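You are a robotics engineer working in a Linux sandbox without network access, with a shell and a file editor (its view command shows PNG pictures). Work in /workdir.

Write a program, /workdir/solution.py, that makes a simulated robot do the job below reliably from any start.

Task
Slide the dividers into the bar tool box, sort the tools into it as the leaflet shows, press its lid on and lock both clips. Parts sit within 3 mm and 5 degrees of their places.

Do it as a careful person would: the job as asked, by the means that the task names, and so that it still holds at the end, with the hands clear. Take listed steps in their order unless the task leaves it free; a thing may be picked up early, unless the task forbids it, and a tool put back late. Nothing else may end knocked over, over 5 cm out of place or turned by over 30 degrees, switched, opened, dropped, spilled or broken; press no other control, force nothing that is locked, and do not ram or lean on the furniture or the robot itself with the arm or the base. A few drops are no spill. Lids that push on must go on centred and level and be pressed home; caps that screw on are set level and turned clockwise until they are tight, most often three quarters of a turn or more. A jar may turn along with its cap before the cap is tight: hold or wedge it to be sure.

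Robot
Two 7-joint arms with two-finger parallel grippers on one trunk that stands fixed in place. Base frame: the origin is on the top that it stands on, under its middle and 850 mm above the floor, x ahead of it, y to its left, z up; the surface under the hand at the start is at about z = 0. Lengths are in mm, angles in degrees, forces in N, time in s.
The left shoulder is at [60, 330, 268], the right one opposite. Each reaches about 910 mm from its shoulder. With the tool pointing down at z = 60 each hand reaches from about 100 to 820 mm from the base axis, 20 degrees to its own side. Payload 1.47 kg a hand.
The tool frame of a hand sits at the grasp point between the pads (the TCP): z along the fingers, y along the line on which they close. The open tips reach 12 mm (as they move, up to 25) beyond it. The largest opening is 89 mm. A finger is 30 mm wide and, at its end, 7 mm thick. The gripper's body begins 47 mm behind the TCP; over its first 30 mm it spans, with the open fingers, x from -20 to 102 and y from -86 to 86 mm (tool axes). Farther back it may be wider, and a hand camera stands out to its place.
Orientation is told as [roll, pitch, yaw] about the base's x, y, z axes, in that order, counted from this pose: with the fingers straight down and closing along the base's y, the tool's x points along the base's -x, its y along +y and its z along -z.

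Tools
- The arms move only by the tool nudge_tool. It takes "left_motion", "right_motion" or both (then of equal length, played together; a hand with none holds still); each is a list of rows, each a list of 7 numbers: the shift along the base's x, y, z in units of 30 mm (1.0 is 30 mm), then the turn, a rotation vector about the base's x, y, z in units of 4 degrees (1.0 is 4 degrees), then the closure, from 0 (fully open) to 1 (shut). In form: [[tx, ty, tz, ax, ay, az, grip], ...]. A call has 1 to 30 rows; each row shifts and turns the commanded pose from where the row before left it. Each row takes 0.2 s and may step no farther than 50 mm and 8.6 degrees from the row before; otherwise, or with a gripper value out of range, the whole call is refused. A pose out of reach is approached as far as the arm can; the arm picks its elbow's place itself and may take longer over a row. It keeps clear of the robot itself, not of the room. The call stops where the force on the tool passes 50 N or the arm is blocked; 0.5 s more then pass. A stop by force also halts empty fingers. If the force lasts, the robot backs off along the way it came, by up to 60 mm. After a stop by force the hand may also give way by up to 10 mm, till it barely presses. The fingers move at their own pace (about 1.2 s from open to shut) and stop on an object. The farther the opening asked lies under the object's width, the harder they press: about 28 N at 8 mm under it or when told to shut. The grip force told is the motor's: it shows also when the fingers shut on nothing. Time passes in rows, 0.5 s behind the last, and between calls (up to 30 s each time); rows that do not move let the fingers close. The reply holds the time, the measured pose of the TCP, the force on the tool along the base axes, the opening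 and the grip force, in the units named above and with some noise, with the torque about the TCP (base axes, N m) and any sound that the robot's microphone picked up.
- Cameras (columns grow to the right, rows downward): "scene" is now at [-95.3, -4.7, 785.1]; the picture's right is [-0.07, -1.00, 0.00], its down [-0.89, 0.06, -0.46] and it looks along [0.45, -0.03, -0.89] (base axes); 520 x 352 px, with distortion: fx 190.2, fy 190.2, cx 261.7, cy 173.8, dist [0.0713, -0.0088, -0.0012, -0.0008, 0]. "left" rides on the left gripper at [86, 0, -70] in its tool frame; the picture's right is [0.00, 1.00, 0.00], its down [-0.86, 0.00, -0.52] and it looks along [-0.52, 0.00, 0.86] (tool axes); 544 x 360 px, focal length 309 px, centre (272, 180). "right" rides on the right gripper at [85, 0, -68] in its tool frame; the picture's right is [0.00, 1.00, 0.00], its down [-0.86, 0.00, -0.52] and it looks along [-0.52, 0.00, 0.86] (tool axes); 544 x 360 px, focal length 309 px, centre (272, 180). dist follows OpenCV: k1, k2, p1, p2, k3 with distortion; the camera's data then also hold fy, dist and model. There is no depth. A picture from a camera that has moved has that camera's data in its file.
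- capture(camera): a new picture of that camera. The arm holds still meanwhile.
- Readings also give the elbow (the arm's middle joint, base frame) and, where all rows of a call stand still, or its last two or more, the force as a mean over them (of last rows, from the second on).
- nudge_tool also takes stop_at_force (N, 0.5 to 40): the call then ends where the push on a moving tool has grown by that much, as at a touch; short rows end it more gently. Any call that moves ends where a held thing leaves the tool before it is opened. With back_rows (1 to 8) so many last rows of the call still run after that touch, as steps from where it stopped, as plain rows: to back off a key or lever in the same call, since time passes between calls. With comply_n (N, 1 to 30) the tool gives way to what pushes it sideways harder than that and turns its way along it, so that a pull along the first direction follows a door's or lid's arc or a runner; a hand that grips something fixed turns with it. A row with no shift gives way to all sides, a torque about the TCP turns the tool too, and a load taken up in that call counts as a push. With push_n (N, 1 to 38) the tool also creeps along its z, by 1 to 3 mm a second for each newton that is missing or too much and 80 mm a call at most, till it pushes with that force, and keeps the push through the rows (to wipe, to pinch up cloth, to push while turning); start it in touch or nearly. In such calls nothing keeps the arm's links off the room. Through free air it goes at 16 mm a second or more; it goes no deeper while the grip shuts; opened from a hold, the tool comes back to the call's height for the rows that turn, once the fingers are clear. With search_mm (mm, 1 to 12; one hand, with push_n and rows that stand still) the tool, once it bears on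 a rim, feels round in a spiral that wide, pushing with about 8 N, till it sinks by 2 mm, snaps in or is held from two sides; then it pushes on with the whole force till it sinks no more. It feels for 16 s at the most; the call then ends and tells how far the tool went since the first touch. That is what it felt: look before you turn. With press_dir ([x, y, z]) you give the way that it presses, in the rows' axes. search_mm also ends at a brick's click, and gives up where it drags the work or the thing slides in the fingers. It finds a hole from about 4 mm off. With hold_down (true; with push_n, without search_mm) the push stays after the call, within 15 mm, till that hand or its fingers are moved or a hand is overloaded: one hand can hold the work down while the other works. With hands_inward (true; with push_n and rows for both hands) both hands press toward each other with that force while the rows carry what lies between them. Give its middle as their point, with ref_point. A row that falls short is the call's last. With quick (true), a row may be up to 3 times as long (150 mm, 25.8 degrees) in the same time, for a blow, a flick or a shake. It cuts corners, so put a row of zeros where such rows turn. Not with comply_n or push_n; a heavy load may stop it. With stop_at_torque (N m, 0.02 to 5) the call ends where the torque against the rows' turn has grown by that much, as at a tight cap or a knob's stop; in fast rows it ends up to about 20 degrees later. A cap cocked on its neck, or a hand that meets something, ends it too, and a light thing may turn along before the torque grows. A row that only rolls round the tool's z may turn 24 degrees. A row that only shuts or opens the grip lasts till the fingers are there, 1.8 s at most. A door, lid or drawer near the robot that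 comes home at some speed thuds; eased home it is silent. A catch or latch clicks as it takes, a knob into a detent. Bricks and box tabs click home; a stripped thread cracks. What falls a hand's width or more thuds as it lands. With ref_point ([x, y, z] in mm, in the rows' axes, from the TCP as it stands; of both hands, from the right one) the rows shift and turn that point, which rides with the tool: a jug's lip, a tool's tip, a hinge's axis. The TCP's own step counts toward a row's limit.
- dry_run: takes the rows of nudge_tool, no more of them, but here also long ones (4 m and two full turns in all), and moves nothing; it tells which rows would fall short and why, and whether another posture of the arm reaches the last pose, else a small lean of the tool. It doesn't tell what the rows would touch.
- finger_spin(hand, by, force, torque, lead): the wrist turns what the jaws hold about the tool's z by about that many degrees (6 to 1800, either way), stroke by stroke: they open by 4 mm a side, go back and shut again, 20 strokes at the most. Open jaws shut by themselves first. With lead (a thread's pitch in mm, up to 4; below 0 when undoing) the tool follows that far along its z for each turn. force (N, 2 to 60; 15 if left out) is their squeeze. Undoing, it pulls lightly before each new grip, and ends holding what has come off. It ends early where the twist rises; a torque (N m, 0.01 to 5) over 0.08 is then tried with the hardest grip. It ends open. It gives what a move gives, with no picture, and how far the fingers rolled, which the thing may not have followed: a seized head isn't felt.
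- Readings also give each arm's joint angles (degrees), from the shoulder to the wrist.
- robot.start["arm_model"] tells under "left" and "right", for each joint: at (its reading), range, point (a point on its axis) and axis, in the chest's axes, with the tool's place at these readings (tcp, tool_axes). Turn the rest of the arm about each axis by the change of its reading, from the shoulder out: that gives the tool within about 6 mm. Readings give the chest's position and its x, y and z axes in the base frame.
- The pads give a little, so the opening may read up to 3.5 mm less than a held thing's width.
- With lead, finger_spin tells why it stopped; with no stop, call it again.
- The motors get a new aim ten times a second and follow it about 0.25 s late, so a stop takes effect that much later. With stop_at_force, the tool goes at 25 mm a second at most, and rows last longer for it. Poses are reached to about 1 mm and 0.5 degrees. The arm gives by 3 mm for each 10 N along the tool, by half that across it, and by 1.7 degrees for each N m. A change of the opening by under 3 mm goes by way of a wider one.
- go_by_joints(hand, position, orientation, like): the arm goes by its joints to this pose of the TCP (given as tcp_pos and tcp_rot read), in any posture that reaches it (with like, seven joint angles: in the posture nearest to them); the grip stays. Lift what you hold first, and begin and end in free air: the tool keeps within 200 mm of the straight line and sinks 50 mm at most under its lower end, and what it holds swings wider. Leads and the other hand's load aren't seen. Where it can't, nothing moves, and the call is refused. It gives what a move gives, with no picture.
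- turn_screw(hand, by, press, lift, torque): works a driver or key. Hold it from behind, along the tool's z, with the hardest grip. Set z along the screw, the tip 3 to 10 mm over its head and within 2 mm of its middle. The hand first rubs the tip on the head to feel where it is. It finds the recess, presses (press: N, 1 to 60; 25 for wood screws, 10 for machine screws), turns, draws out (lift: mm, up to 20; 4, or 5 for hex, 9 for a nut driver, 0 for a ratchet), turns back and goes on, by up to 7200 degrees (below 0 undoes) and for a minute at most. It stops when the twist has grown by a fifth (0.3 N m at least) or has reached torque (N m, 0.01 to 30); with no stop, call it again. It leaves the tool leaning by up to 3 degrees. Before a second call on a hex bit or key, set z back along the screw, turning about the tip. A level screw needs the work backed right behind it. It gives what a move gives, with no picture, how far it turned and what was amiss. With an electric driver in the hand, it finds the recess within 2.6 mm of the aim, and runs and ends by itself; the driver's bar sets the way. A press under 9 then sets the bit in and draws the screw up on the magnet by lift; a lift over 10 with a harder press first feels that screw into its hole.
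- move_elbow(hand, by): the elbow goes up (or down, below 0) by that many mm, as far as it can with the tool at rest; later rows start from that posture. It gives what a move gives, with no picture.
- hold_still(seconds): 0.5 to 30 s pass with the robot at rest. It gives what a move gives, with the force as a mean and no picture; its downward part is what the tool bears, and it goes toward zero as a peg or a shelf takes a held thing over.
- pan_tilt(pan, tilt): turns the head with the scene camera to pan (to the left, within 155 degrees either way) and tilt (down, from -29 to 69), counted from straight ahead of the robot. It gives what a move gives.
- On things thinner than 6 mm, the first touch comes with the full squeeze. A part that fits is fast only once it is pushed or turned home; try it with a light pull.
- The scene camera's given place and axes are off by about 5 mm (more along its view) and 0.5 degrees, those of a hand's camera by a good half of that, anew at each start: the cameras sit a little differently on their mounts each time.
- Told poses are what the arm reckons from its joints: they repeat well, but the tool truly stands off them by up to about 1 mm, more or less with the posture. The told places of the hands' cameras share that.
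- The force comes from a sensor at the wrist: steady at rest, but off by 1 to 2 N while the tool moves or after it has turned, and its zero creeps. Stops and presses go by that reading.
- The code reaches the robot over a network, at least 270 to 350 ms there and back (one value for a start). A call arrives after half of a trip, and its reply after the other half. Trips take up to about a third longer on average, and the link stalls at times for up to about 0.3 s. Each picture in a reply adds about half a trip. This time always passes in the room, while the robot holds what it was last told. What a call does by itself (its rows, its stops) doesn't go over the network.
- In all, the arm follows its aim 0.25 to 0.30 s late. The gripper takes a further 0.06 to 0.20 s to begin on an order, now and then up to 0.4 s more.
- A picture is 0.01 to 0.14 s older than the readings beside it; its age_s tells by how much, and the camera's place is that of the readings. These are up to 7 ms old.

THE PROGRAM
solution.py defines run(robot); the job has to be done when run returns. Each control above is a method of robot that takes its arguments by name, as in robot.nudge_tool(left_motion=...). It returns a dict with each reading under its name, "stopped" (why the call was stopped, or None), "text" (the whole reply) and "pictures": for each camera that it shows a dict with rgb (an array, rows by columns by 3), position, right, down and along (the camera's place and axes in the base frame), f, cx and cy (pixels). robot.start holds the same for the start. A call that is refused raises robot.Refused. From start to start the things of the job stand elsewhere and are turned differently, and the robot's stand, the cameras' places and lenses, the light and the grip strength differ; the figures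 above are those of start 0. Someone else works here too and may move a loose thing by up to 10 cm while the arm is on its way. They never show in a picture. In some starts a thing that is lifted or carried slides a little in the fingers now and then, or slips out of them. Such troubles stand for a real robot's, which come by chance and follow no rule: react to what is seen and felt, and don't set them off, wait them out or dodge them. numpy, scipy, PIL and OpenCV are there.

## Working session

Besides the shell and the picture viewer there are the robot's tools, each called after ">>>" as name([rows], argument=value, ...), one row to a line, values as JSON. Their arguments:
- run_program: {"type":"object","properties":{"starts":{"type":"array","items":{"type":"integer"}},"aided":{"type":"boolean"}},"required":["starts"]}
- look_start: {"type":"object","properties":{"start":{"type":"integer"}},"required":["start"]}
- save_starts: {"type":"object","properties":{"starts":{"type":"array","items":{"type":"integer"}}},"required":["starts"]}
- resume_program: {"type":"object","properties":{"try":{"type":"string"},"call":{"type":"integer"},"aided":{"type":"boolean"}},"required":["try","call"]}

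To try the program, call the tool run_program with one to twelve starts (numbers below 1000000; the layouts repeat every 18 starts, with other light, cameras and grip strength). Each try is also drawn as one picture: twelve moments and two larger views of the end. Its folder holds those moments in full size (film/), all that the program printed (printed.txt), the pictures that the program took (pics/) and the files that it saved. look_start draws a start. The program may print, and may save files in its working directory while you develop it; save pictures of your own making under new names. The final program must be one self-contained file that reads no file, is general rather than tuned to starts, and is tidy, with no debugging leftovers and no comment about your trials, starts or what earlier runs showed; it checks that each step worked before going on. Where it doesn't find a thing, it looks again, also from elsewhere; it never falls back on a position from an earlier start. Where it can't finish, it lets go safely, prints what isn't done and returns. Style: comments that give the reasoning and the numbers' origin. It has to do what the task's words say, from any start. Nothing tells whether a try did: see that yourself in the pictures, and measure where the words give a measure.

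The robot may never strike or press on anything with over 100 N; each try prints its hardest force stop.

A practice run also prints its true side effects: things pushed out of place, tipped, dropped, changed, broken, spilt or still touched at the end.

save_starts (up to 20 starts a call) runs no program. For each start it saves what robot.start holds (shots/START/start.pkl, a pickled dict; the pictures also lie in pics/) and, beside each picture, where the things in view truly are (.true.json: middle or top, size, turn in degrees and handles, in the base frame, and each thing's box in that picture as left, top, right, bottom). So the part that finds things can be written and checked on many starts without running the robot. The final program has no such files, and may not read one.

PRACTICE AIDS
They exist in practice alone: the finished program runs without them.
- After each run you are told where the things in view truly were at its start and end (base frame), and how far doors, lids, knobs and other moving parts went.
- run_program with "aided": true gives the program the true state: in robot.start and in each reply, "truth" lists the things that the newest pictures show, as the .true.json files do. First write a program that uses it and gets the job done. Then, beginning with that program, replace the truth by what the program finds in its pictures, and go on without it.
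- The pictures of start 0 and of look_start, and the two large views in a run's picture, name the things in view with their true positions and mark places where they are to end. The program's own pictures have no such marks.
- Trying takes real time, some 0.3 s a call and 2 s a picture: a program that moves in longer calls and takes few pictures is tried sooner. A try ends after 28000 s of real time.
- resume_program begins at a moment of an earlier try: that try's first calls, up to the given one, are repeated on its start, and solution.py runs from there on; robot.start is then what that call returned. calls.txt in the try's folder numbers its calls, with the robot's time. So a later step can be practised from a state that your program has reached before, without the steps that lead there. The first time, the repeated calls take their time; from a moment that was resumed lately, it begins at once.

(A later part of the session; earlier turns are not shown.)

```bash
cd /workdir/dev && ./sum.py 40 | cut -c1-220 | head -150
```

```text
== 54 {stok}{lon#46[0,0,0]}{lef#72[0,1,0]}{rig#93[0,-1,0]}{sho#114[0,0,0]}{cha#139[-1,1,0]}{sti#158[0,1,0]}{cup#188[1,-1,0]}{cup#212[0,1,0]}{cup#235[1,0,0]}
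   whisk#256|L12.1|I0.88[-7.4 2.9 0 ] 2.5 t([-7,2,0],90,2)|I0.90[-1.1 2. 0 ] 0.0 t([-1,1,0],90,0)|I0.89[-0.6 1.6 0 ] 0.8 t([0,1,0],90,0)

   white straws#300|I0.85[ 1.7 -1.8 0 ] 1.5 t([3,-1,0],0,0)|I0.90[ 0.7 0.2 0 ] 0.9 t([1,1,0],0,0)

   black straws#331|I0.88[ 1.8 1.4 0 ] 0.0 t([2,1,0],0,0)|I0.87[-0.1 1.6 0 ] 0.1 t([1,1,0],0,0)
{cha#362[-1,0,0]}
   sticker roll#364|I0.97[-1.6 1.1 0 ] 0.0 t([-1,1,0],0,0)
{cup#366[1,0,0]}{whi#368[0,0,0]}
   lid#370|L8.4|I0.92[ 0. 0. -0.] 0.0 t([0,0,0],0,0)

   right clip#392|CLIP True right 2.5 1 [0. 0.]

   left clip#422|CLIP True left 2.7 -1 [0. 0.]|VERDICT {} [-0.0, -0.0]|real 1455 cpu 54
== 55 {stok}{lon#45[0,1,0]}{lef#71[0,0,0]}{rig#92[-1,0,0]}{sho#113[0,1,0]}{cha#134[-1,1,0]}
   sticker roll#153|I0.91[-6.6 1. 0 ] 0.0 t([-6,2,0],0,0)|!NoWay the left arm fell short|I0.90[-1.3 0.4 0 ] 0.0 t([-1,1,0],0,0)

   cup 1#188|!Trouble it was not where it had been seen|I0.97[-0.9 0 0 ] 0.0 t([-1,0,0],0,0)
{cup#219[-2,1,0]}
   cup 3#239|NOTE box moved 0.61 0.48 0.23|I0.96[-0.6 1. 0 ] 0.0 t([0,1,0],0,0)|NOTE room [23.4 19.6 0. ] [0. 0. 0.3]

   whisk#275|L10.3|I0.88[-7.6 0.9 0 ] 0.7 t([-8,0,0],90,-1)|I0.86[11.2 0.8 0 ] 0.4 t([11,1,0],90,0)|I0.86[-0.1 0.2 0 ] 0.5 t([0,0,0],90,0)
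{whi#325[0,-3,0]}
   black straws#347|I0.86[-1.8 1.7 0 ] 0.9 t([-2,1,0],0,0)|I0.86[-0.8 2.1 0 ] 0.0 t([-1,1,0],0,0)
{cha#382[0,0,0]}
   sticker roll#384|I0.95[-1.5 0.2 0 ] 0.0 t([-1,0,0],0,0)
{cup#386[0,0,0]}{whi#388[1,0,0]}
   lid#390|L8.3|I0.85[ 0. 0. -0.] 0.0 t([0,0,0],0,0)

   right clip#412|CLIP True left 2.4 1 [0. 0.]

   left clip#439|CLIP True right 13.7 1 [ 0. -12.]|VERDICT {} [-0.0, -0.0]|real 1578 cpu 54
== 56 {stok}{lon#47[0,0,0]}{lef#106[0,-1,0]}{rig#129[0,0,0]}{sho#185[1,0,0]}{cha#209[0,0,0]}
   sticker roll#234|!Trouble it was not where it had been seen|I0.95[-6.4 2.9 0 ] 0.0 t([-6,3,0],0,0)|I0.96[ 0.3 1.5 0 ] 0.0 t([1,1,0],0,0)
{cup#294[0,0,0]}{cup#318[1,0,0]}{cup#338[0,-1,0]}
   whisk#358|L10.8|I0.85[ 5. -1.2 0 ] 0.3 t([6,-1,0],90,0)|I0.89[-1.4 -1.1 0 ] 0.1 t([-1,-1,0],90,-1)

   white straws#391|I0.83[ 4.4 0. 0 ] 1.7 t([5,-1,0],0,-1)|I0.83[ 0.4 -2.4 0 ] 1.8 t([1,-1,0],0,-1)

   black straws#434|I0.84[ 5.3 2.2 0 ] 0.3 t([6,0,0],0,0)|I0.83[-0.4 1.2 0 ] 0.3 t([0,1,0],0,0)
{cha#472[1,-1,0]}
   sticker roll#474|I0.96[ 0.4 1.4 0 ] 0.0 t([1,1,0],0,0)
{cup#476[0,-1,0]}{whi#478[-1,-1,0]}
   lid#480|L7.9|I0.89[ 0. 0. -0.] 0.0 t([0,0,0],0,0)

   right clip#505|CLIP True right 3.0 1 [0. 0.]

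   left clip#535|CLIP True left 2.7 -1 [0. 0.]|VERDICT {} [-0.0, -0.0]|real 1721 cpu 79
== 57 {stok}{lon#45[0,1,0]}{lef#71[-1,-1,0]}
   right cross#93|L11.1|I0.88[-1.7 0  7.1] 0.8 t([0,0,0],0,1)|L9.6|I0.89[-1.2 0 0 ] 0.7 t([-1,0,0],0,1)
{sho#124[-1,-1,0]}{cha#149[-2,-2,0]}
   sticker roll#173|I0.95[-5.3 1.3 0 ] 0.0 t([-5,1,0],0,0)|I0.97[ 1.7 1.1 0 ] 0.0 t([2,1,0],0,0)|I0.96[ 1.  0.8 0 ] 0.0 t([1,1,0],0,0)
{cup#219[-2,0,0]}{cup#242[0,0,0]}{cup#265[0,-1,0]}
   whisk#288|L10.1|I0.87[-5.8 -1.6 0. ] 0.9 t([-6,-2,0],90,1)|L5.8|!Trouble the fingers did not get down to it|I0.92[ 7.8 -1.7 0. ] 0.3 t([7,-2,0],90,1)|L30.8|!Trouble the fingers did not get down to it|I0.88[ 7.9 -1.7 0
{whi#353[2,0,0]}{bla#374[1,-1,0]}{cha#395[-1,-2,0]}
   sticker roll#397|I0.95[ 1.1 0.8 0 ] 0.0 t([2,1,0],0,0)
{cup#399[0,-1,0]}{whi#401[0,0,0]}
   lid#403|L8.0|I0.94[ 0. 0. -0.] 0.0 t([0,0,0],0,0)

   right clip#425|CLIP True right 3.8 -1 [ 0. -25.]

   left clip#455|CLIP True left 3.3 1 [0. 0.]|VERDICT {} [-0.0, -0.0]|real 1526 cpu 59
== 58 {stok}{lon#45[0,-1,0]}{lef#72[0,-1,0]}
   right cross#93|L9.1|I0.85[0.6 0. 5.1] 0.4 t([0,0,0],0,0)|L9.8|I0.85[-0.9 0 0 ] 0.6 t([-1,0,0],0,0)
{sho#125[0,1,0]}
   charger#146|I0.83[1. 0.8 0. ] 3.5 t([1,-2,0],0,0)|I0.84[-4.4 1.8 0. ] 1.4 t([0,-1,0],0,-1)|L21.9|!Trouble the fingers did not get down to it|I0.84[0 -1. -0.] 0.2 t([0,-1,0],0,-1)

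   sticker roll#188|L6.9|I0.98[-6.8 -1. 0 ] 0.0 t([-6,-2,0],0,0)|I0.96[-0.3 -0.4 0 ] 0.0 t([0,-1,0],0,0)
{cup#226[2,0,0]}
   cup 2#251|I0.99[ 2.1 0.8 0 ] 0.0 t([3,0,0],0,0)|I0.99[ 0.5 0.9 0 ] 0.0 t([1,1,0],0,0)
{cup#282[1,1,0]}
   whisk#302|L11.1|I0.88[ 8.2 -2.2 0 ] 2.0 t([9,-2,0],90,2)|!Trouble the fingers did not get down to it|I0.84[ 7.2 -2.6 0 ] 1.9 t([8,-3,0],90,2)|I0.85[-1.  0.8 0 ] 0.0 t([-1,0,0],90,0)

   white straws#350|I0.84[ 3.4 0.7 0 ] 3.1 t([4,-1,0],0,-1)|I0.85[-0.6 -1.1 0 ] 0.1 t([0,-1,0],0,-1)

   black straws#381|L11.0|I0.80[ 3.7 9.4 0 ] 0.0 t([4,-2,0],0,0)|I0.84[ 0.  8.8 0 ] 0.0 t([1,-1,0],0,0)
{cha#413[0,0,0]}
   sticker roll#415|I0.96[-0.2 -0.6 0 ] 0.0 t([0,0,0],0,0)
{cup#417[1,2,0]}{whi#419[-1,1,0]}
   lid#421|!Lost it slipped out of the right hand|!Trouble it is not to be seen near its place|HUNT lid|NOTE exam 0.84 [ 346 -290  24] err [-1 2 -2] 0/1|NOTE exam 0.84 [ 346 -291  24] err [-1 1 -2] 0/1|NOTE exam 0.87 [ 3

   right clip#502|CLIP True left 2.6 -1 [0. 0.]

   left clip#532|CLIP True right 2.6 1 [0. 0.]|VERDICT {} [-0.0, -0.0]|real 1732 cpu 87
== 60 {stok}{lon#45[1,0,0]}{lef#71[2,0,0]}{rig#92[0,2,0]}{sho#113[0,-1,0]}{cha#138[0,0,0]}{sti#158[2,1,0]}
   cup 1#193|I0.99[-2. -1. 0.] 0.0 t([-3,0,0],0,0)|I0.99[-0.7 -0.4 0. ] 0.0 t([-1,0,0],0,0)
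{cup#227[-1,0,0]}{cup#246[0,0,0]}
   whisk#266|L11.6|I0.85[ 3.7 0.1 0 ] 2.9 t([3,1,0],90,-2)|I0.86[-0.4 -0.8 0 ] 1.3 t([-1,-1,0],90,-1)
{whi#299[-1,-1,0]}{bla#320[1,0,0]}{cha#346[0,1,0]}
   sticker roll#348|I0.92[0.7 0.8 0. ] 0.0 t([2,1,0],0,0)
{cup#350[0,0,0]}{whi#352[-1,-1,0]}
   lid#354|L8.2|I0.74[ 0. 0. -0.] 0.0 t([0,0,0],0,0)

   right clip#380|CLIP True right 4.6 -1 [0. 0.]

   left clip#407|CLIP True right 2.3 -1 [0. 0.]|VERDICT {} [-0.0, -0.0]|real 1417 cpu 53
== 61 {stok}{lon#45[2,1,0]}{lef#71[-1,-1,0]}{rig#93[-1,0,0]}{sho#114[0,0,0]}{cha#139[0,0,0]}
   sticker roll#162|I0.97[-6.8 -1.2 0 ] 0.0 t([-7,0,0],0,0)|I0.98[-2.4 0.1 0 ] 0.0 t([-3,1,0],0,0)|I0.98[-1.3 0.1 0 ] 0.0 t([-2,1,0],0,0)

   cup 1#206|!Lost it slipped out of the right hand|HUNT cup 1|NOTE exam 0.74 [371 71 23] err [1 0 1] 71/74|NOTE exam 0.00 x2|NOTE exam 0.74 [371 71 23] err [1 0 1] 71/74|I1.00[-0.6 -0.8 0 ] 0.0 t([-1,0,0],0,0)

   cup 2#265|I1.00[ 0.2 -2.7 0 ] 0.0 t([-1,-2,0],0,0)|I1.00[-0.4 -3. 0 ] 0.0 t([-1,-3,0],0,0)|I1.00[-0.3 -1.9 0 ] 0.0 t([-1,-1,0],0,0)

   cup 3#311|NOTE box moved 0.62 0.52 0.26|I1.00[0  0.9 0 ] 0.0 t([-1,1,0],0,0)

   whisk#338|L9.7|I0.88[-1.6 0.6 0 ] 2.8 t([-3,1,0],90,3)
{whi#361[2,-1,0]}{bla#386[0,0,0]}{cha#431[0,0,0]}
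   sticker roll#433|I0.97[-1.2 0. 0 ] 0.0 t([-2,1,0],0,0)
{cup#435[-1,1,0]}{whi#437[-3,1,0]}
   lid#439|L7.9|I0.87[ 0. 0. -0.] 0.0 t([0,0,0],0,0)

   right clip#465|CLIP True left 8.6 -1 [0. 0.]

   left clip#497|CLIP True left 3.4 1 [ 0. 12.]|VERDICT {'white straws': ([3, 0, 0], 0, 0)} [-0.0, -0.0]|real 1692 cpu 69
== 65 {stok}{lon#48[1,0,0]}{lef#74[0,0,0]}
   right cross#95|L8.7|I0.88[0.2 0. 4.7] 0.1 t([-1,0,0],0,0)|L9.7|I0.86[-1. 0 -0.] 0.7 t([-1,0,0],0,1)
{sho#130[0,0,0]}{cha#155[0,1,0]}
   sticker roll#174|RELAY x2|I0.89[-6.6 -0.2 0 ] 0.0 t([-7,0,0],0,0)|I0.90[ 0.1 -0.1 0 ] 0.0 t([0,0,0],0,0)
{cup#225[0,-1,0]}{cup#249[-2,0,0]}{cup#274[-1,1,0]}
   whisk#294|L12.5|I0.93[-1.4 0.4 0 ] 1.4 t([-2,1,0],90,1)
{whi#320[-2,-2,0]}{bla#341[-2,1,0]}{cha#362[0,0,0]}
   sticker roll#364|I0.92[ 0.5 0 0 ] 0.0 t([0,0,0],0,0)
{cup#366[1,1,0]}{whi#368[-2,1,0]}
   lid#370|L8.1|I0.79[ 0. 0. -0.] 0.0 t([0,0,0],0,0)

   right clip#392|CLIP True right 3.4 1 [0 25.]|L21.5|NOTE no click|CLIP False right 3.2 1 [0 25.]

   left clip#449|CLIP True left 3.0 -1 [0. 0.]|VERDICT {} [-0.0, -0.0]|real 1711 cpu 58
== 66 {stok}{lon#46[-1,0,0]}{lef#73[1,-1,0]}
   right cross#94|!Lost it slipped out of the right hand|HUNT right cross|NOTE exam 0.79 [275 232 34] err [2 0 0] 0/0|NOTE exam 0.82 [274 232 34] err [1 0 0] 0/0|NOTE exam 0.84 [273 234 34] err [0 2 0] 0/0|I0.90[-0.6 0 0
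{sho#142[0,-1,0]}
   charger#163|RELAY x2|!Lost it slipped out of the left hand|HUNT charger|NOTE exam 0.78 [155 433 12] err [ 1 -1 0] 90/90|NOTE exam 0.00 x3|!NoWay no hand can get at the charger|!NoWay the left hand does not get down to
== 68 
   stock|REF x12|!NoWay the right arm finds no clear way to [ 206. -162.
{lon#59[-1,0,0]}{lef#85[0,0,0]}{rig#106[0,0,0]}{sho#127[0,-1,0]}
   charger#148|I0.95[ 4.9 -1.6 0 ] 1.0 t([4,-3,0],0,0)|I0.93[ 0.3 -0.6 0 ] 0.1 t([-1,-1,0],0,0)
{sti#178[0,0,0]}
   cup 1#213|I1.00[-2.8 -2.8 0 ] 0.0 t([-3,-3,0],0,0)|I1.00[-1. -2. -0.] 0.0 t([-1,-3,0],0,0)|I1.00[ 0.1 -2.1 0 ] 0.0 t([0,-2,0],0,0)

   cup 2#259|I0.99[-1. -1.9 0 ] 0.0 t([-1,-2,0],0,0)|I0.99[-0.5 -1.7 0 ] 0.0 t([-1,-2,0],0,0)

   cup 3#289|I1.00[-0.3 -2.1 0 ] 0.0 t([0,-2,0],0,0)|I1.00[ 0.4 -3.4 0 ] 0.0 t([0,-3,0],0,0)|I1.00[0 -2.6 0 ] 0.0 t([0,-3,0],0,0)|I1.00[ 0.1 -2.3 0 ] 0.0 t([0,-2,0],0,0)|NOTE room [34.4 2.5 0. ] [ 0.  0. -20.2]

   whisk#355|REF|L10.4|I0.88[-7.9 -1. 0 ] 0.2 t([-8,0,0],90,0)|!Trouble the fingers did not get down to it|I0.89[-6.5 -1.6 0 ] 0.3 t([-7,-1,0],90,-1)|I0.89[ 0. -0.6 0 ] 0.2 t([0,1,0],90,0)
{whi#400[-1,0,0]}{bla#421[0,-1,0]}{cha#447[0,-1,0]}
   sticker roll#449|I0.96[ 0.2 0.1 0 ] 0.0 t([1,0,0],0,0)

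   cup 3#451|I1.00[ 0.1 -2.4 0 ] 0.0 t([0,-2,0],0,0)|I1.00[ 0. -2.9 0 ] 0.0 t([1,-3,0],0,0)|I1.00[ 0.3 -2.5 0 ] 0.0 t([0,-2,0],0,0)|I0.99[-0.3 -2.6 0 ] 0.0 t([0,-2,0],0,0)|I1.00[ 0.4 -3.5 0 ] 0.0 t([1,-3,0],0,0)|I1.00[-0
{whi#524[1,-1,0]}
   lid#526|L8.0|I0.91[ 0. 0. -0.] 0.0 t([0,0,0],0,0)
```

```bash
cd /workdir/dev && wc -l p*.py
```

```text
   116 p0_head.py
   451 p1_arm.py
   229 p2_eye.py
   549 p3_things.py
   913 p4_job.py
  2258 total
```

```bash
cd /workdir/dev && cat p0_head.py p1_arm.py
```

```text
"""Pack the bar tool box as its leaflet shows, press the lid on and lock both clips.

Lengths are in mm, angles in degrees, forces in N.  A pose is a 4 x 4 matrix.  The box's own
frame has its origin on the table under the box's middle, x along the long side and y toward
the back, that is away from the label, as in the leaflet's view from above.
"""
import collections
import contextlib
import itertools

import cv2
import numpy as np
from scipy.spatial.transform import Rotation


class Trouble(Exception):
    """A step has not worked; the text says what was seen or felt."""


class Lost(Trouble):
    """The thing that was carried is no longer between the fingers."""


class Missing(Trouble):
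    """A thing has been sought everywhere in vain."""


class NoWay(Trouble):
    """The arm cannot get to a pose with room to spare."""


# ---------------------------------------------------------------------------------------------
# Poses
# ---------------------------------------------------------------------------------------------

UP = np.array([0.0, 0.0, 1.0])
FINGERS_DOWN = np.diag([-1.0, 1.0, -1.0])       # the tool's axes at roll = pitch = yaw = 0


def rot(axis, angle):
    """Turn about x, y or z (axis 0, 1, 2); an array of angles gives an array of matrices."""
    angle = np.radians(np.asarray(angle, float))
    i, j = (axis + 1) % 3, (axis + 2) % 3
    out = np.zeros(angle.shape + (3, 3))
    out[..., axis, axis] = 1
    out[..., i, i] = out[..., j, j] = np.cos(angle)
    out[..., j, i] = np.sin(angle)
    out[..., i, j] = -np.sin(angle)
    return out


def pose(at=(0, 0, 0), axes=None, roll=0.0, pitch=0.0, yaw=0.0):
    out = np.eye(4)
    out[:3, :3] = rot(2, yaw) @ rot(1, pitch) @ rot(0, roll) if axes is None else axes
    out[:3, 3] = at
    return out


def tool_pose(at, yaw=0.0, pitch=0.0, roll=0.0):
    return pose(at, rot(2, yaw) @ rot(1, pitch) @ rot(0, roll) @ FINGERS_DOWN)


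def inverse(frame):
    return pose(-frame[:3, 3] @ frame[:3, :3], frame[:3, :3].T)


def apply(frame, points):
    return np.asarray(points, float) @ frame[:3, :3].T + frame[:3, 3]


def shifted(frame, by):
    return pose(frame[:3, 3] + by, frame[:3, :3])


def raised(frame, by):
    return shifted(frame, UP * by)


def backed(tool, by):
    return tool @ pose(-UP * by)


def at_height(frame, z):
    return raised(frame, z - frame[2, 3])


def turn_of(vector):
    return Rotation.from_rotvec(vector, degrees=True).as_matrix()


def difference(start, end):
    """The shift and the rotation vector, in base axes, that lead from one pose to another."""
    turn = Rotation.from_matrix(end[:3, :3] @ start[:3, :3].T)
    return end[:3, 3] - start[:3, 3], turn.as_rotvec(degrees=True)


def heading(vector):
    return float(np.degrees(np.arctan2(vector[1], vector[0])))


def angle_between(a, b):
    return float(np.degrees(np.arccos(np.clip(np.dot(a, b), -1, 1))))


def wrap(angle, period=360.0):
    return (angle + period / 2) % period - period / 2


def length(vectors):
    return np.linalg.norm(vectors, axis=-1)


def unit(vectors):
    return vectors / np.maximum(length(vectors), 1e-9)[..., None]


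# ---------------------------------------------------------------------------------------------
# The room, as far as the arms have to keep clear of it
# ---------------------------------------------------------------------------------------------

def block(x, y, top, half_x=0.0, half_y=0.0, radius=0.0, yaw=0.0, foot=-100.0):
    """An upright block with rounded corners; with a radius alone it is a cylinder."""
    return [x, y, np.cos(np.radians(yaw)), np.sin(np.radians(yaw)), half_x, half_y, radius,
            foot, top]


def blocks_in(frame, parts):
    """Blocks (x, y, top, half_x, half_y) that are given in the frame of an upright thing."""
    return [block(*apply(frame, part[:3]), *part[3:], yaw=heading(frame[:, 0])) for part in parts]


class Room:
    """Named groups of blocks above the table."""

    def __init__(self):
        # The robot's own camera mast: a round foot, a plate and a pole that leans backward.
        pole = [block(-0.13 * (z - 100), 0, z + 45, radius=26, foot=z - 45)
                for z in range(140, 800, 90)]
        self.groups = {'mast': [block(0, 0, 90, radius=48), block(-19, 0, 108, 91, 25, foot=85),
                                block(-95, 0, 860, radius=70, foot=720)] + pole}
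        self.ground = [block(0, 0, 0, radius=3000)]     # the table and what is nearly as low

    def gaps(self, balls, ignore=(), extra=()):
        """Distance from each ball (x, y, z, radius) to the nearest block."""
        rows = [b for name, group in self.groups.items() if name not in ignore for b in group]
        return self.gaps_to(balls, rows + list(extra))

    @staticmethod
    def gaps_to(balls, blocks):
        x, y, cos, sin, half_x, half_y, radius, foot, top = np.array(blocks).T
        dx, dy, z = balls[..., :1] - x, balls[..., 1:2] - y, balls[..., 2:3]
        along, across = abs(dx * cos + dy * sin) - half_x, abs(dy * cos - dx * sin) - half_y
        side = (np.hypot(np.maximum(along, 0), np.maximum(across, 0))
                + np.minimum(np.maximum(along, across), 0) - radius)
        over = np.maximum(z - top, foot - z)
        gap = (np.hypot(np.maximum(side, 0), np.maximum(over, 0))
               + np.minimum(np.maximum(side, over), 0))
        return gap.min(-1) - balls[..., 3]


# ---------------------------------------------------------------------------------------------
# The arms
# ---------------------------------------------------------------------------------------------

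WIDEST = 89.0
# The links with all joints at zero, worked out from robot.start["arm_model"].
UPPER_ARM = np.array([52.5, 0.0, 293.05])
FOREARM = np.array([-77.5, 0.0, 342.55])
WRIST_TO_TCP = np.array([-76.0, 0.0, 246.9])
TOOL_ON_FLANGE = np.diag([-1.0, -1.0, 1.0])
ELBOW = 2                                       # its row in Arm.links()
TALLEST_LOOSE_THING = 115.0                     # the standing whisk, wherever it may be moved
PARKED = np.array([-50.0, -38, 0, 120, 0, 98, 0])       # folded to its own side, hand 410 high


def tip_reach(width):
    """How far the tips stand beyond the TCP: the fingers swing on links 54.7 long."""
    return np.sqrt(54.7 ** 2 - (width / 2 - 9) ** 2) - 29.3


def hand_balls(width):
    """The hand as balls in the tool's frame, measured in pictures from the other hand."""
    tip, half = tip_reach(width), width / 2
    side = [(x, half + 3.5, tip - up, 3.5) for x in (-12, 0, 12) for up in (3.5, 14, 25, 36)]
    side += [(x, half + 8, tip - up, 5.5) for x in (-4, 4) for up in (15, 24, 33)]
    side += [(x, half + out, tip - up, 7) for x in (-8, 8)
             for out, up in ((10, 45), (18, 54), (27, 62))]
    side += [(0, 46 + 0.72 * half, -43 - 0.45 * half, 9), (0, 38 + 0.86 * half, tip - 66, 8)]
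    side += [(0, y, z, r) for z, r in ((-67, 21), (-90, 27), (-118, 34)) for y in (10, 53 - r)]
    middle = [(-39, 0, -88, 19), (-39, 0, -108, 19),            # the box on the hand's back
              (88, 0, -72, 21), (62, 0, -92, 10),               # the camera and its stalk
              (0, 0, -160, 42), (0, 0, -200, 44)]
    return np.array(side + [(x, -y, z, r) for x, y, z, r in side] + middle, float)


def place_balls(frames, balls):
    """Balls given in a frame, in base axes; frames may be an array of poses."""
    middle = balls[:, :3] @ np.swapaxes(frames[..., :3, :3], -1, -2) + frames[..., None, :3, 3]
    return np.concatenate([middle, np.broadcast_to(balls[:, 3:], middle.shape[:-1] + (1,))], -1)


def ball_gap(some, others):
    apart = length(some[..., :, None, :3] - others[..., None, :, :3])
    return (apart - some[..., :, None, 3] - others[..., None, :, 3]).min((-1, -2))


class Arm:
    """One arm: its readings, its postures and its moves."""

    def __init__(self, robot, name, room):
        self.robot, self.name, self.room = robot, name, room
        model = robot.start['arm_model'][name]
        self.side = 1 if name == 'left' else -1
        self.shoulder = np.add(model['point'][0], robot.start['chest position'])
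        self.limits = np.array(model['range']).T
        # The left arm counts its four rolling joints the other way round.
        self.signs = np.array([-self.side, 1] * 3 + [-self.side])
        self.other = None
        self.closure = 0.0
        self.heard = ''             # sounds since this was last cleared
        self.load = None            # what the hand carries, as balls in the tool's frame
        self.read(robot.start)
        self.aim = self.pose        # the commanded pose, from which the next rows count
        self.idle = self.force      # the force sensor's zero, which creeps by up to 12 N
        self.camera = inverse(self.pose) @ View(robot.start['pictures'][name]).told
        self.trail = []             # the last postures: they lead back out of a tight spot
        self.mount = np.eye(4)      # from the camera's told pose to its true one

    def read(self, reply):
        roll, pitch, yaw = reply[self.name + '_tcp_rot']
        self.pose = tool_pose(reply[self.name + '_tcp_pos'], yaw, pitch, roll)
        self.joints = np.array(reply[self.name + '_joint angles'], float)
        self.width = reply[self.name + '_width']
        self.squeeze = reply[self.name + '_finger_force']
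        self.force = np.array(reply[self.name + '_ft_force'])

    def take(self, reply):
        width = self.width
        self.read(reply)
        self.other.read(reply)
        self.heard += ' '.join(line for line in reply['text'].split('\n') if 'heard' in line)
        fell_short = 'out of reach' in reply['text']
        if reply['stopped'] or fell_short:
            self.aim = self.pose
        # Fingers that have lost their thing run on freely to the opening that was asked for.
        empty = self.squeeze < 2 or self.width < (1 - self.closure) * WIDEST + 1.2
        if self.load is not None and (empty or 'left the tool' in reply['text']):
            self.let_go(width + 6)
            raise Lost(f'it slipped out of the {self.name} hand')
        if fell_short:
            raise NoWay(f'the {self.name} arm fell short')
        return reply

    # Kinematics

    def links(self, joints):
        """The arm as balls from the upper arm to the wrist, and the tool's pose."""
        q = np.asarray(joints) * self.signs
        upper = rot(2, q[..., 0]) @ rot(1, q[..., 1]) @ rot(2, q[..., 2])
        fore = upper @ rot(1, q[..., 3])
        last = fore @ rot(2, q[..., 4]) @ rot(1, q[..., 5])
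        elbow = self.shoulder + upper @ UPPER_ARM
        wrist = elbow + fore @ FOREARM
        middles = [self.shoulder + upper @ (UP * z) for z in (100, 200)] + [elbow]
        middles += [elbow + fore @ np.array([-77.5, 0, z]) for z in (60, 130, 200, 270)]
        middles += [wrist, wrist + last @ np.array([-70.0, 0, 10])]
        radii = np.array([70, 65, 85, 65, 55, 55, 60, 65, 52.0])[:, None]
        middles = np.stack(middles, -2)
        balls = np.concatenate([middles, np.broadcast_to(radii, middles.shape[:-1] + (1,))], -1)
        tool = np.tile(np.eye(4), q.shape[:-1] + (1, 1))
        tool[..., :3, :3] = last @ rot(2, q[..., 6]) @ TOOL_ON_FLANGE
        tool[..., :3, 3] = wrist + last @ WRIST_TO_TCP
        return balls, tool

    def postures(self, goal):
        """All postures that reach a pose, solved in closed form for each angle of joint 7."""
        q7 = np.arange(-172.0, 173, 2)
        last = goal[:3, :3] @ TOOL_ON_FLANGE @ rot(2, -q7)
        span = goal[:3, 3] - last @ WRIST_TO_TCP - self.shoulder
        a, b = length(UPPER_ARM), length(FOREARM)
        found = []
        with np.errstate(invalid='ignore', divide='ignore'):
            q4 = np.degrees(np.arccos(((span ** 2).sum(1) - a * a - b * b) / (2 * a * b))
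                            + np.arctan2(*UPPER_ARM[::2]) - np.arctan2(*FOREARM[::2]))
            in_fore = rot(1, -q4) @ UPPER_ARM + FOREARM
            in_last = np.einsum('nji,nj->ni', last, span)
            first = np.degrees(np.arcsin(-in_last[:, 1] / in_fore[:, 0]))
            for q5, sign in itertools.product((first, wrap(180 - first)), (1, -1)):
                q6 = np.degrees(np.arctan2(in_fore[:, 0] * np.cos(np.radians(q5)), in_fore[:, 2])
                                - np.arctan2(in_last[:, 0], in_last[:, 2]))
                upper = last @ rot(1, -q6) @ rot(2, -q5) @ rot(1, -q4)
                q1 = np.degrees(np.arctan2(sign * upper[:, 1, 2], sign * upper[:, 0, 2]))
                q2 = sign * np.degrees(np.arccos(np.clip(upper[:, 2, 2], -1, 1)))
                q3 = np.degrees(np.arctan2(sign * upper[:, 2, 1], -sign * upper[:, 2, 0]))
                # With the upper arm upright, joints 1 and 3 do the same: then joint 1 does it all.
                both = np.degrees(np.arctan2(upper[:, 1, 0], upper[:, 0, 0]))
                q1, q2, q3 = np.where(abs(q2) < 2.2, np.outer((1, 0, 0), both), (q1, q2, q3))
                found.append(np.stack([q1, q2, q3, q4, q5, wrap(q6), q7], 1))
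        found = np.vstack(found) * self.signs
        # Upper arm and forearm are never rolled over: getting there would swing the hand widely.
        plain = (abs(found[:, [0, 2, 4]]) < (125, 100, 125)).all(1)
        return found[plain & (self.margin(found) > 2)]

    def margin(self, joints):
        return np.minimum(joints - self.limits[0], self.limits[1] - joints).min(-1)

    def body(self, joints=None):
        balls, tool = self.links(self.joints if joints is None else joints)
        return np.vstack([balls, place_balls(tool, hand_balls(self.width))])

    def column(self):
        return [block(*self.shoulder[:2], top, radius=radius, foot=foot)
                for foot, top, radius in ((0, 12, 64), (0, 170, 50), (170, 330, 75))]

    def columns(self):
        return self.column() + self.other.column()

    def link_gap(self, balls):
        """Least distance of the links to the room, the table and the two arms' columns."""
        outer = balls[..., ELBOW + 3:, :]
        return np.minimum.reduce([self.room.gaps(balls[..., :ELBOW + 3, :]).min(-1),
                                  self.room.gaps(outer, extra=self.columns()).min(-1),
                                  (balls[..., 2] - balls[..., 3]).min(-1)])

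    def hand_gap(self, frames, width, ignore=(), load=None):
        """Least distance of the hand, and of its load, to the room."""
        balls = hand_balls(width) if load is None else np.vstack([hand_balls(width), load])
        balls = place_balls(frames, balls)
        # Heights are known much better than places, so a little room above the ground will do.
        return np.minimum(self.room.gaps(balls, ignore, self.columns()),
                          12 * Room.gaps_to(balls, self.room.ground)).min(-1)

    def plan(self, path, other_joints=PARKED):
        """(cost, posture at path[0]) from which the arm best follows a path of nearby poses."""
        other = self.other.body(other_joints)
        first = self.postures(path[0])
        hands = place_balls(np.array(path), hand_balls(WIDEST))
        # The robot lets a hand come no nearer than about 60 to the other arm's column.
        to_column = Room.gaps_to(hands, self.other.column()).min()
        if not len(first) or to_column < 58:
            return np.inf, None
        first = joints = first[np.argsort(self.strain(first))[:90:3]]
        worst = np.zeros(len(first))
        for index, goal in enumerate(path):
            if index:
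                options = self.postures(goal)
                if not len(options):
                    return np.inf, None
                steps = length(joints[:, None] - options)
                joints = options[steps.argmin(1)]
                worst = np.where(steps.min(1) > 90, np.inf, worst)
            balls = self.links(joints)[0]
            apart = np.minimum(ball_gap(balls, other), ball_gap(hands[index], other))
            gap = np.minimum(self.link_gap(balls), apart - 10)
            # Nor does it let the wrist come nearer than about 45 to its own.
            folded = Room.gaps_to(balls[:, -2:], self.column()).min(-1)
            cost = self.strain(joints) + np.maximum(50 - gap, 0) / 12 + np.maximum(60 - folded, 0) / 2
            worst = np.maximum(worst, np.where(gap < 8, np.inf, cost))
        return worst.min() + max(85 - to_column, 0) / 5, first[worst.argmin()]

    def strain(self, joints):
        """Small with the elbow on top, the joints far from their stops and the arm bent."""
        return ((joints[..., 2] / 60) ** 2 + (joints[..., 4] / 80) ** 2
                + (joints[..., 6] / 250) ** 2 + (np.maximum(25 - self.margin(joints), 0) / 10) ** 2
                + (np.maximum(60 - joints[..., 3], 0) / 15) ** 2
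                + (np.maximum(joints[..., 0] - 55, 0) / 25) ** 2
                + (np.minimum(joints[..., 5] - 15, 0) / 40) ** 2)

    def spare(self, joints, ease):
        """The room that postures have beyond what is wanted, a column for each kind of obstacle.

        The robot itself refuses moves that come too near its own parts, so these margins may
        be eased without danger.
        """
        balls, tools = self.links(joints)
        hand = place_balls(tools, hand_balls(self.width)[::3])
        lowest = hand if self.load is None else place_balls(tools, self.load)
        return np.stack([
            self.link_gap(balls) - 25,
            self.hand_gap(tools, self.width, load=self.load) - 25,
            (lowest[..., 2] - lowest[..., 3]).min(-1) - TALLEST_LOOSE_THING,
            Room.gaps_to(hand, self.room.groups['mast']).min(-1) - 45 + ease,
            Room.gaps_to(hand, self.other.column()).min(-1) - 70 + ease,
            ball_gap(np.concatenate([balls, hand], -2), self.other.body()) - 60 + ease,
            ball_gap(hand, balls[..., :ELBOW + 1, :]) - 65 + ease], -1)

    def outward(self, point):
        """The yaw that puts the camera on the side away from the shoulder: joint 7 is then 0."""
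        return heading(np.asarray(point)[:2] - self.shoulder[:2]) + 180

    def downward(self):
        """The way to press so as to bear straight down.  A loaded arm also yields away from its
        shoulder, by 4 mm at 16 N, and would drag the box along."""
        return unit(-UP - 0.38 * unit((self.pose[:3, 3] - self.shoulder) * (1, 1, 0)))

    def stops(self, joints, ease):
        """Postures by way of which the arm might get to this one; more of them in a tight spot."""
        stops = []
        shifts = [(0, 0, 80), (0, 0, 160), (0, 0, 250), (110, 0, 30), (220, 0, 80),
                  (60, 110, 30), (60, -110, 30)]
        if ease:
            shifts += itertools.product((-30, 20), (-140, -60, 60, 140), (20, 90))
        for shift, share in itertools.product(shifts, (0.5, 0.0, 1.0)):
            like = self.joints + share * (joints - self.joints)
            options = self.postures(shifted(self.links(like)[1], shift))
            if len(options):
                stops.append(options[length(options - like).argmin()])
        for swing, q7 in itertools.product((35, 0, 60, -40), (self.joints[6], joints[6])):
            stops.append(np.array([swing, -35, 0, 122, 0, 93, q7]))     # folded, hand 360 high
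        return np.array(stops + self.trail)

    def way(self, joints, refused, ease):
        """The shortest chain of clear, even runs of the joints that ends in this posture."""
        def clear(start, end):
            share = np.linspace(0, 1, int(abs(end - start).max() / 4) + 3)[:, None]
            spare = self.spare(start + share * (end - start), ease)
            # Ends that are themselves near something must not rule the run out.
            wanted = np.minimum(spare[0] + 40 * share, spare[-1] + 40 * share[::-1]) - 4
            return ((spare >= np.minimum(wanted, 0)).all()
                    and all(abs(leg - [start, end]).max() > 5 for leg in refused))

        if clear(self.joints, joints):
            return [joints]
        stops, chains = self.stops(joints, ease), [[self.joints]]
        least = self.spare(np.array([self.joints, joints]), ease).min(0, initial=0)
        stops = stops[(self.spare(stops, ease) >= least).all(1)]
        for chain in chains:        # breadth first: the list grows while it is read
            reached = np.array([clear(chain[-1], stop) for stop in stops], bool)
            for stop in stops[reached]:
                if clear(stop, joints):
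                    return chain[1:] + [stop, joints]
                chains.append(chain + [stop])
            stops = stops[~reached]
        return None

    # Moves

    def travel(self, goal, joints=None):
        """Go through free air by the joints."""
        if joints is None:
            cost, joints = self.plan([goal])
            if not np.isfinite(cost):
                raise NoWay(f'the {self.name} arm does not reach {goal[:3, 3].round()}')
        refused = []
        for _ in range(12):
            chain = self.way(joints, refused, 0) or self.way(joints, refused, 30)
            if chain is None:
                break
            try:
                for stop in chain:
                    began = self.joints
                    self.swing(stop, goal if stop is joints else self.links(stop)[1])
                return
            except self.robot.Refused:
                refused += [np.array([start, stop]) for start in (began, self.joints)]
        raise NoWay(f'the {self.name} arm finds no clear way to {goal[:3, 3].round()}')

    def swing(self, joints, goal):
        """One even run of the joints, halved while it bulges more than go_by_joints allows."""
        track = self.links(np.linspace(self.joints, joints, 11))[1]
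        points = track[:, :3, 3]
        bulge = length(points - np.linspace(points[0], points[-1], 11)).max()
        if bulge > 150 or points[:, 2].min() < min(points[0, 2], points[-1, 2]) - 35:
            self.swing((self.joints + joints) / 2, track[5])
        angles = Rotation.from_matrix(goal[:3, :3] @ FINGERS_DOWN).as_euler('xyz', degrees=True)
        reply = self.robot.go_by_joints(hand=self.name, position=goal[:3, 3].tolist(),
                                        orientation=angles.tolist(), like=joints.tolist())
        self.aim, self.trail = goal, [self.joints] + self.trail[:4]
        if self.take(reply)['stopped']:
            raise Trouble(reply['stopped'])
        self.idle = self.force

    def rows(self, path, step):
        """Rows along a path of poses, each at most `step` mm and 8 degrees long."""
        rows = []
        for start, end in zip(path, path[1:]):
            shift, turn = difference(start, end)
            count = int(max(length(shift) / step, length(turn) / min(8, step))) + 1
            rows += [(shift / count / 30).tolist() + (turn / count / 4).tolist()
                     + [self.closure]] * count
        return rows

    def send(self, rows, **options):
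        return self.take(self.robot.nudge_tool(**{self.name + '_motion': rows}, **options))

    def move(self, *path, step=30.0, **options):
        """Go along straight lines.  Returns False if a stop ended the move."""
        rows = self.rows((self.aim,) + path, step)
        self.aim = path[-1]
        for first in range(0, len(rows), 30):
            if self.send(rows[first:first + 30], **options)['stopped']:
                return False
        return True

    def steer(self, goal, step=30.0, **options):
        """Like move, but makes up for the present offset between the aim and the true pose."""
        shift, turn = difference(self.pose, goal)
        aim = pose(self.aim[:3, 3] + shift, turn_of(turn) @ self.aim[:3, :3])
        return self.move(aim, step=step, **options)

    def feel(self, goal, force, step=5.0):
        """Go toward a pose until something resists; returns the distance that is left."""
        left = np.inf
        for _ in range(4):
            if self.steer(goal, step, stop_at_force=force):
                return 0.0
            # A thing that slides in the fingers jolts the wrist too, but not twice at one spot.
            before, left = left, length(difference(self.pose, goal)[0])
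            if left < 5 or before - left < 1.5:
                break
        return left

    def press(self, force, direction, *path, wait=2.0, **options):
        """Bear on something with a force along a path or, with none, for some seconds."""
        rows = self.rows(path, 2.8) or [[0.0] * 6 + [self.closure]] * round(5 * wait)
        force = float(np.clip(force - self.idle @ direction, 1, 38))
        self.send(rows, push_n=force, press_dir=direction.tolist(), **options)
        self.aim = self.pose

    def grip(self, width, yielding=False):
        self.closure = float(np.clip(1 - width / WIDEST, 0, 1))
        if yielding:
            self.send([[0.0] * 6 + [self.closure]] * 12, comply_n=3)
            self.aim = self.pose
        else:
            self.send([[0.0] * 6 + [self.closure]])

    def let_go(self, width):
        self.load = None
        self.grip(width)

    def park(self):
        if abs(self.joints - PARKED).max() > 10:
            self.travel(self.links(PARKED)[1], PARKED)

    # Looking

    def view(self):
        picture = self.robot.capture(camera=self.name)['pictures'][self.name]
        hidden = hand_balls(self.width)[:-6]
        if self.load is not None:
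            hidden = np.vstack([hidden, self.load])
        return View(picture, self.mount, place_balls(self.pose, hidden))

    def look(self, target, distance, spins=range(0, 360, 30), tilts=(0, 15, 30, 45, 60)):
        """A picture of a point, from as straight above it as the room allows."""
        if self.load is None and self.width < WIDEST - 4:
            self.grip(WIDEST)
        self.other.park()
        for tilt in tilts:
            goals = np.array([pose(target, rot(2, toward) @ rot(1, tilt) @ rot(2, spin - toward))
                              @ pose(UP * distance, roll=180) @ inverse(self.camera)
                              for toward in (range(0, 360, 60) if tilt else [0]) for spin in spins])
            options = []
            for goal in goals[self.hand_gap(goals, self.width, load=self.load) > 25]:
                cost, joints = self.plan([goal])
                if cost < 9:
                    options.append((cost + abs(joints - self.joints).max() / 100, goal, joints))
            for _, goal, joints in sorted(options, key=lambda option: option[0])[:3]:
                try:
                    self.travel(goal, joints)
                    return self.view()
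                except NoWay:
                    continue
        raise NoWay(f'the {self.name} camera cannot be brought over {np.round(target)}')
```

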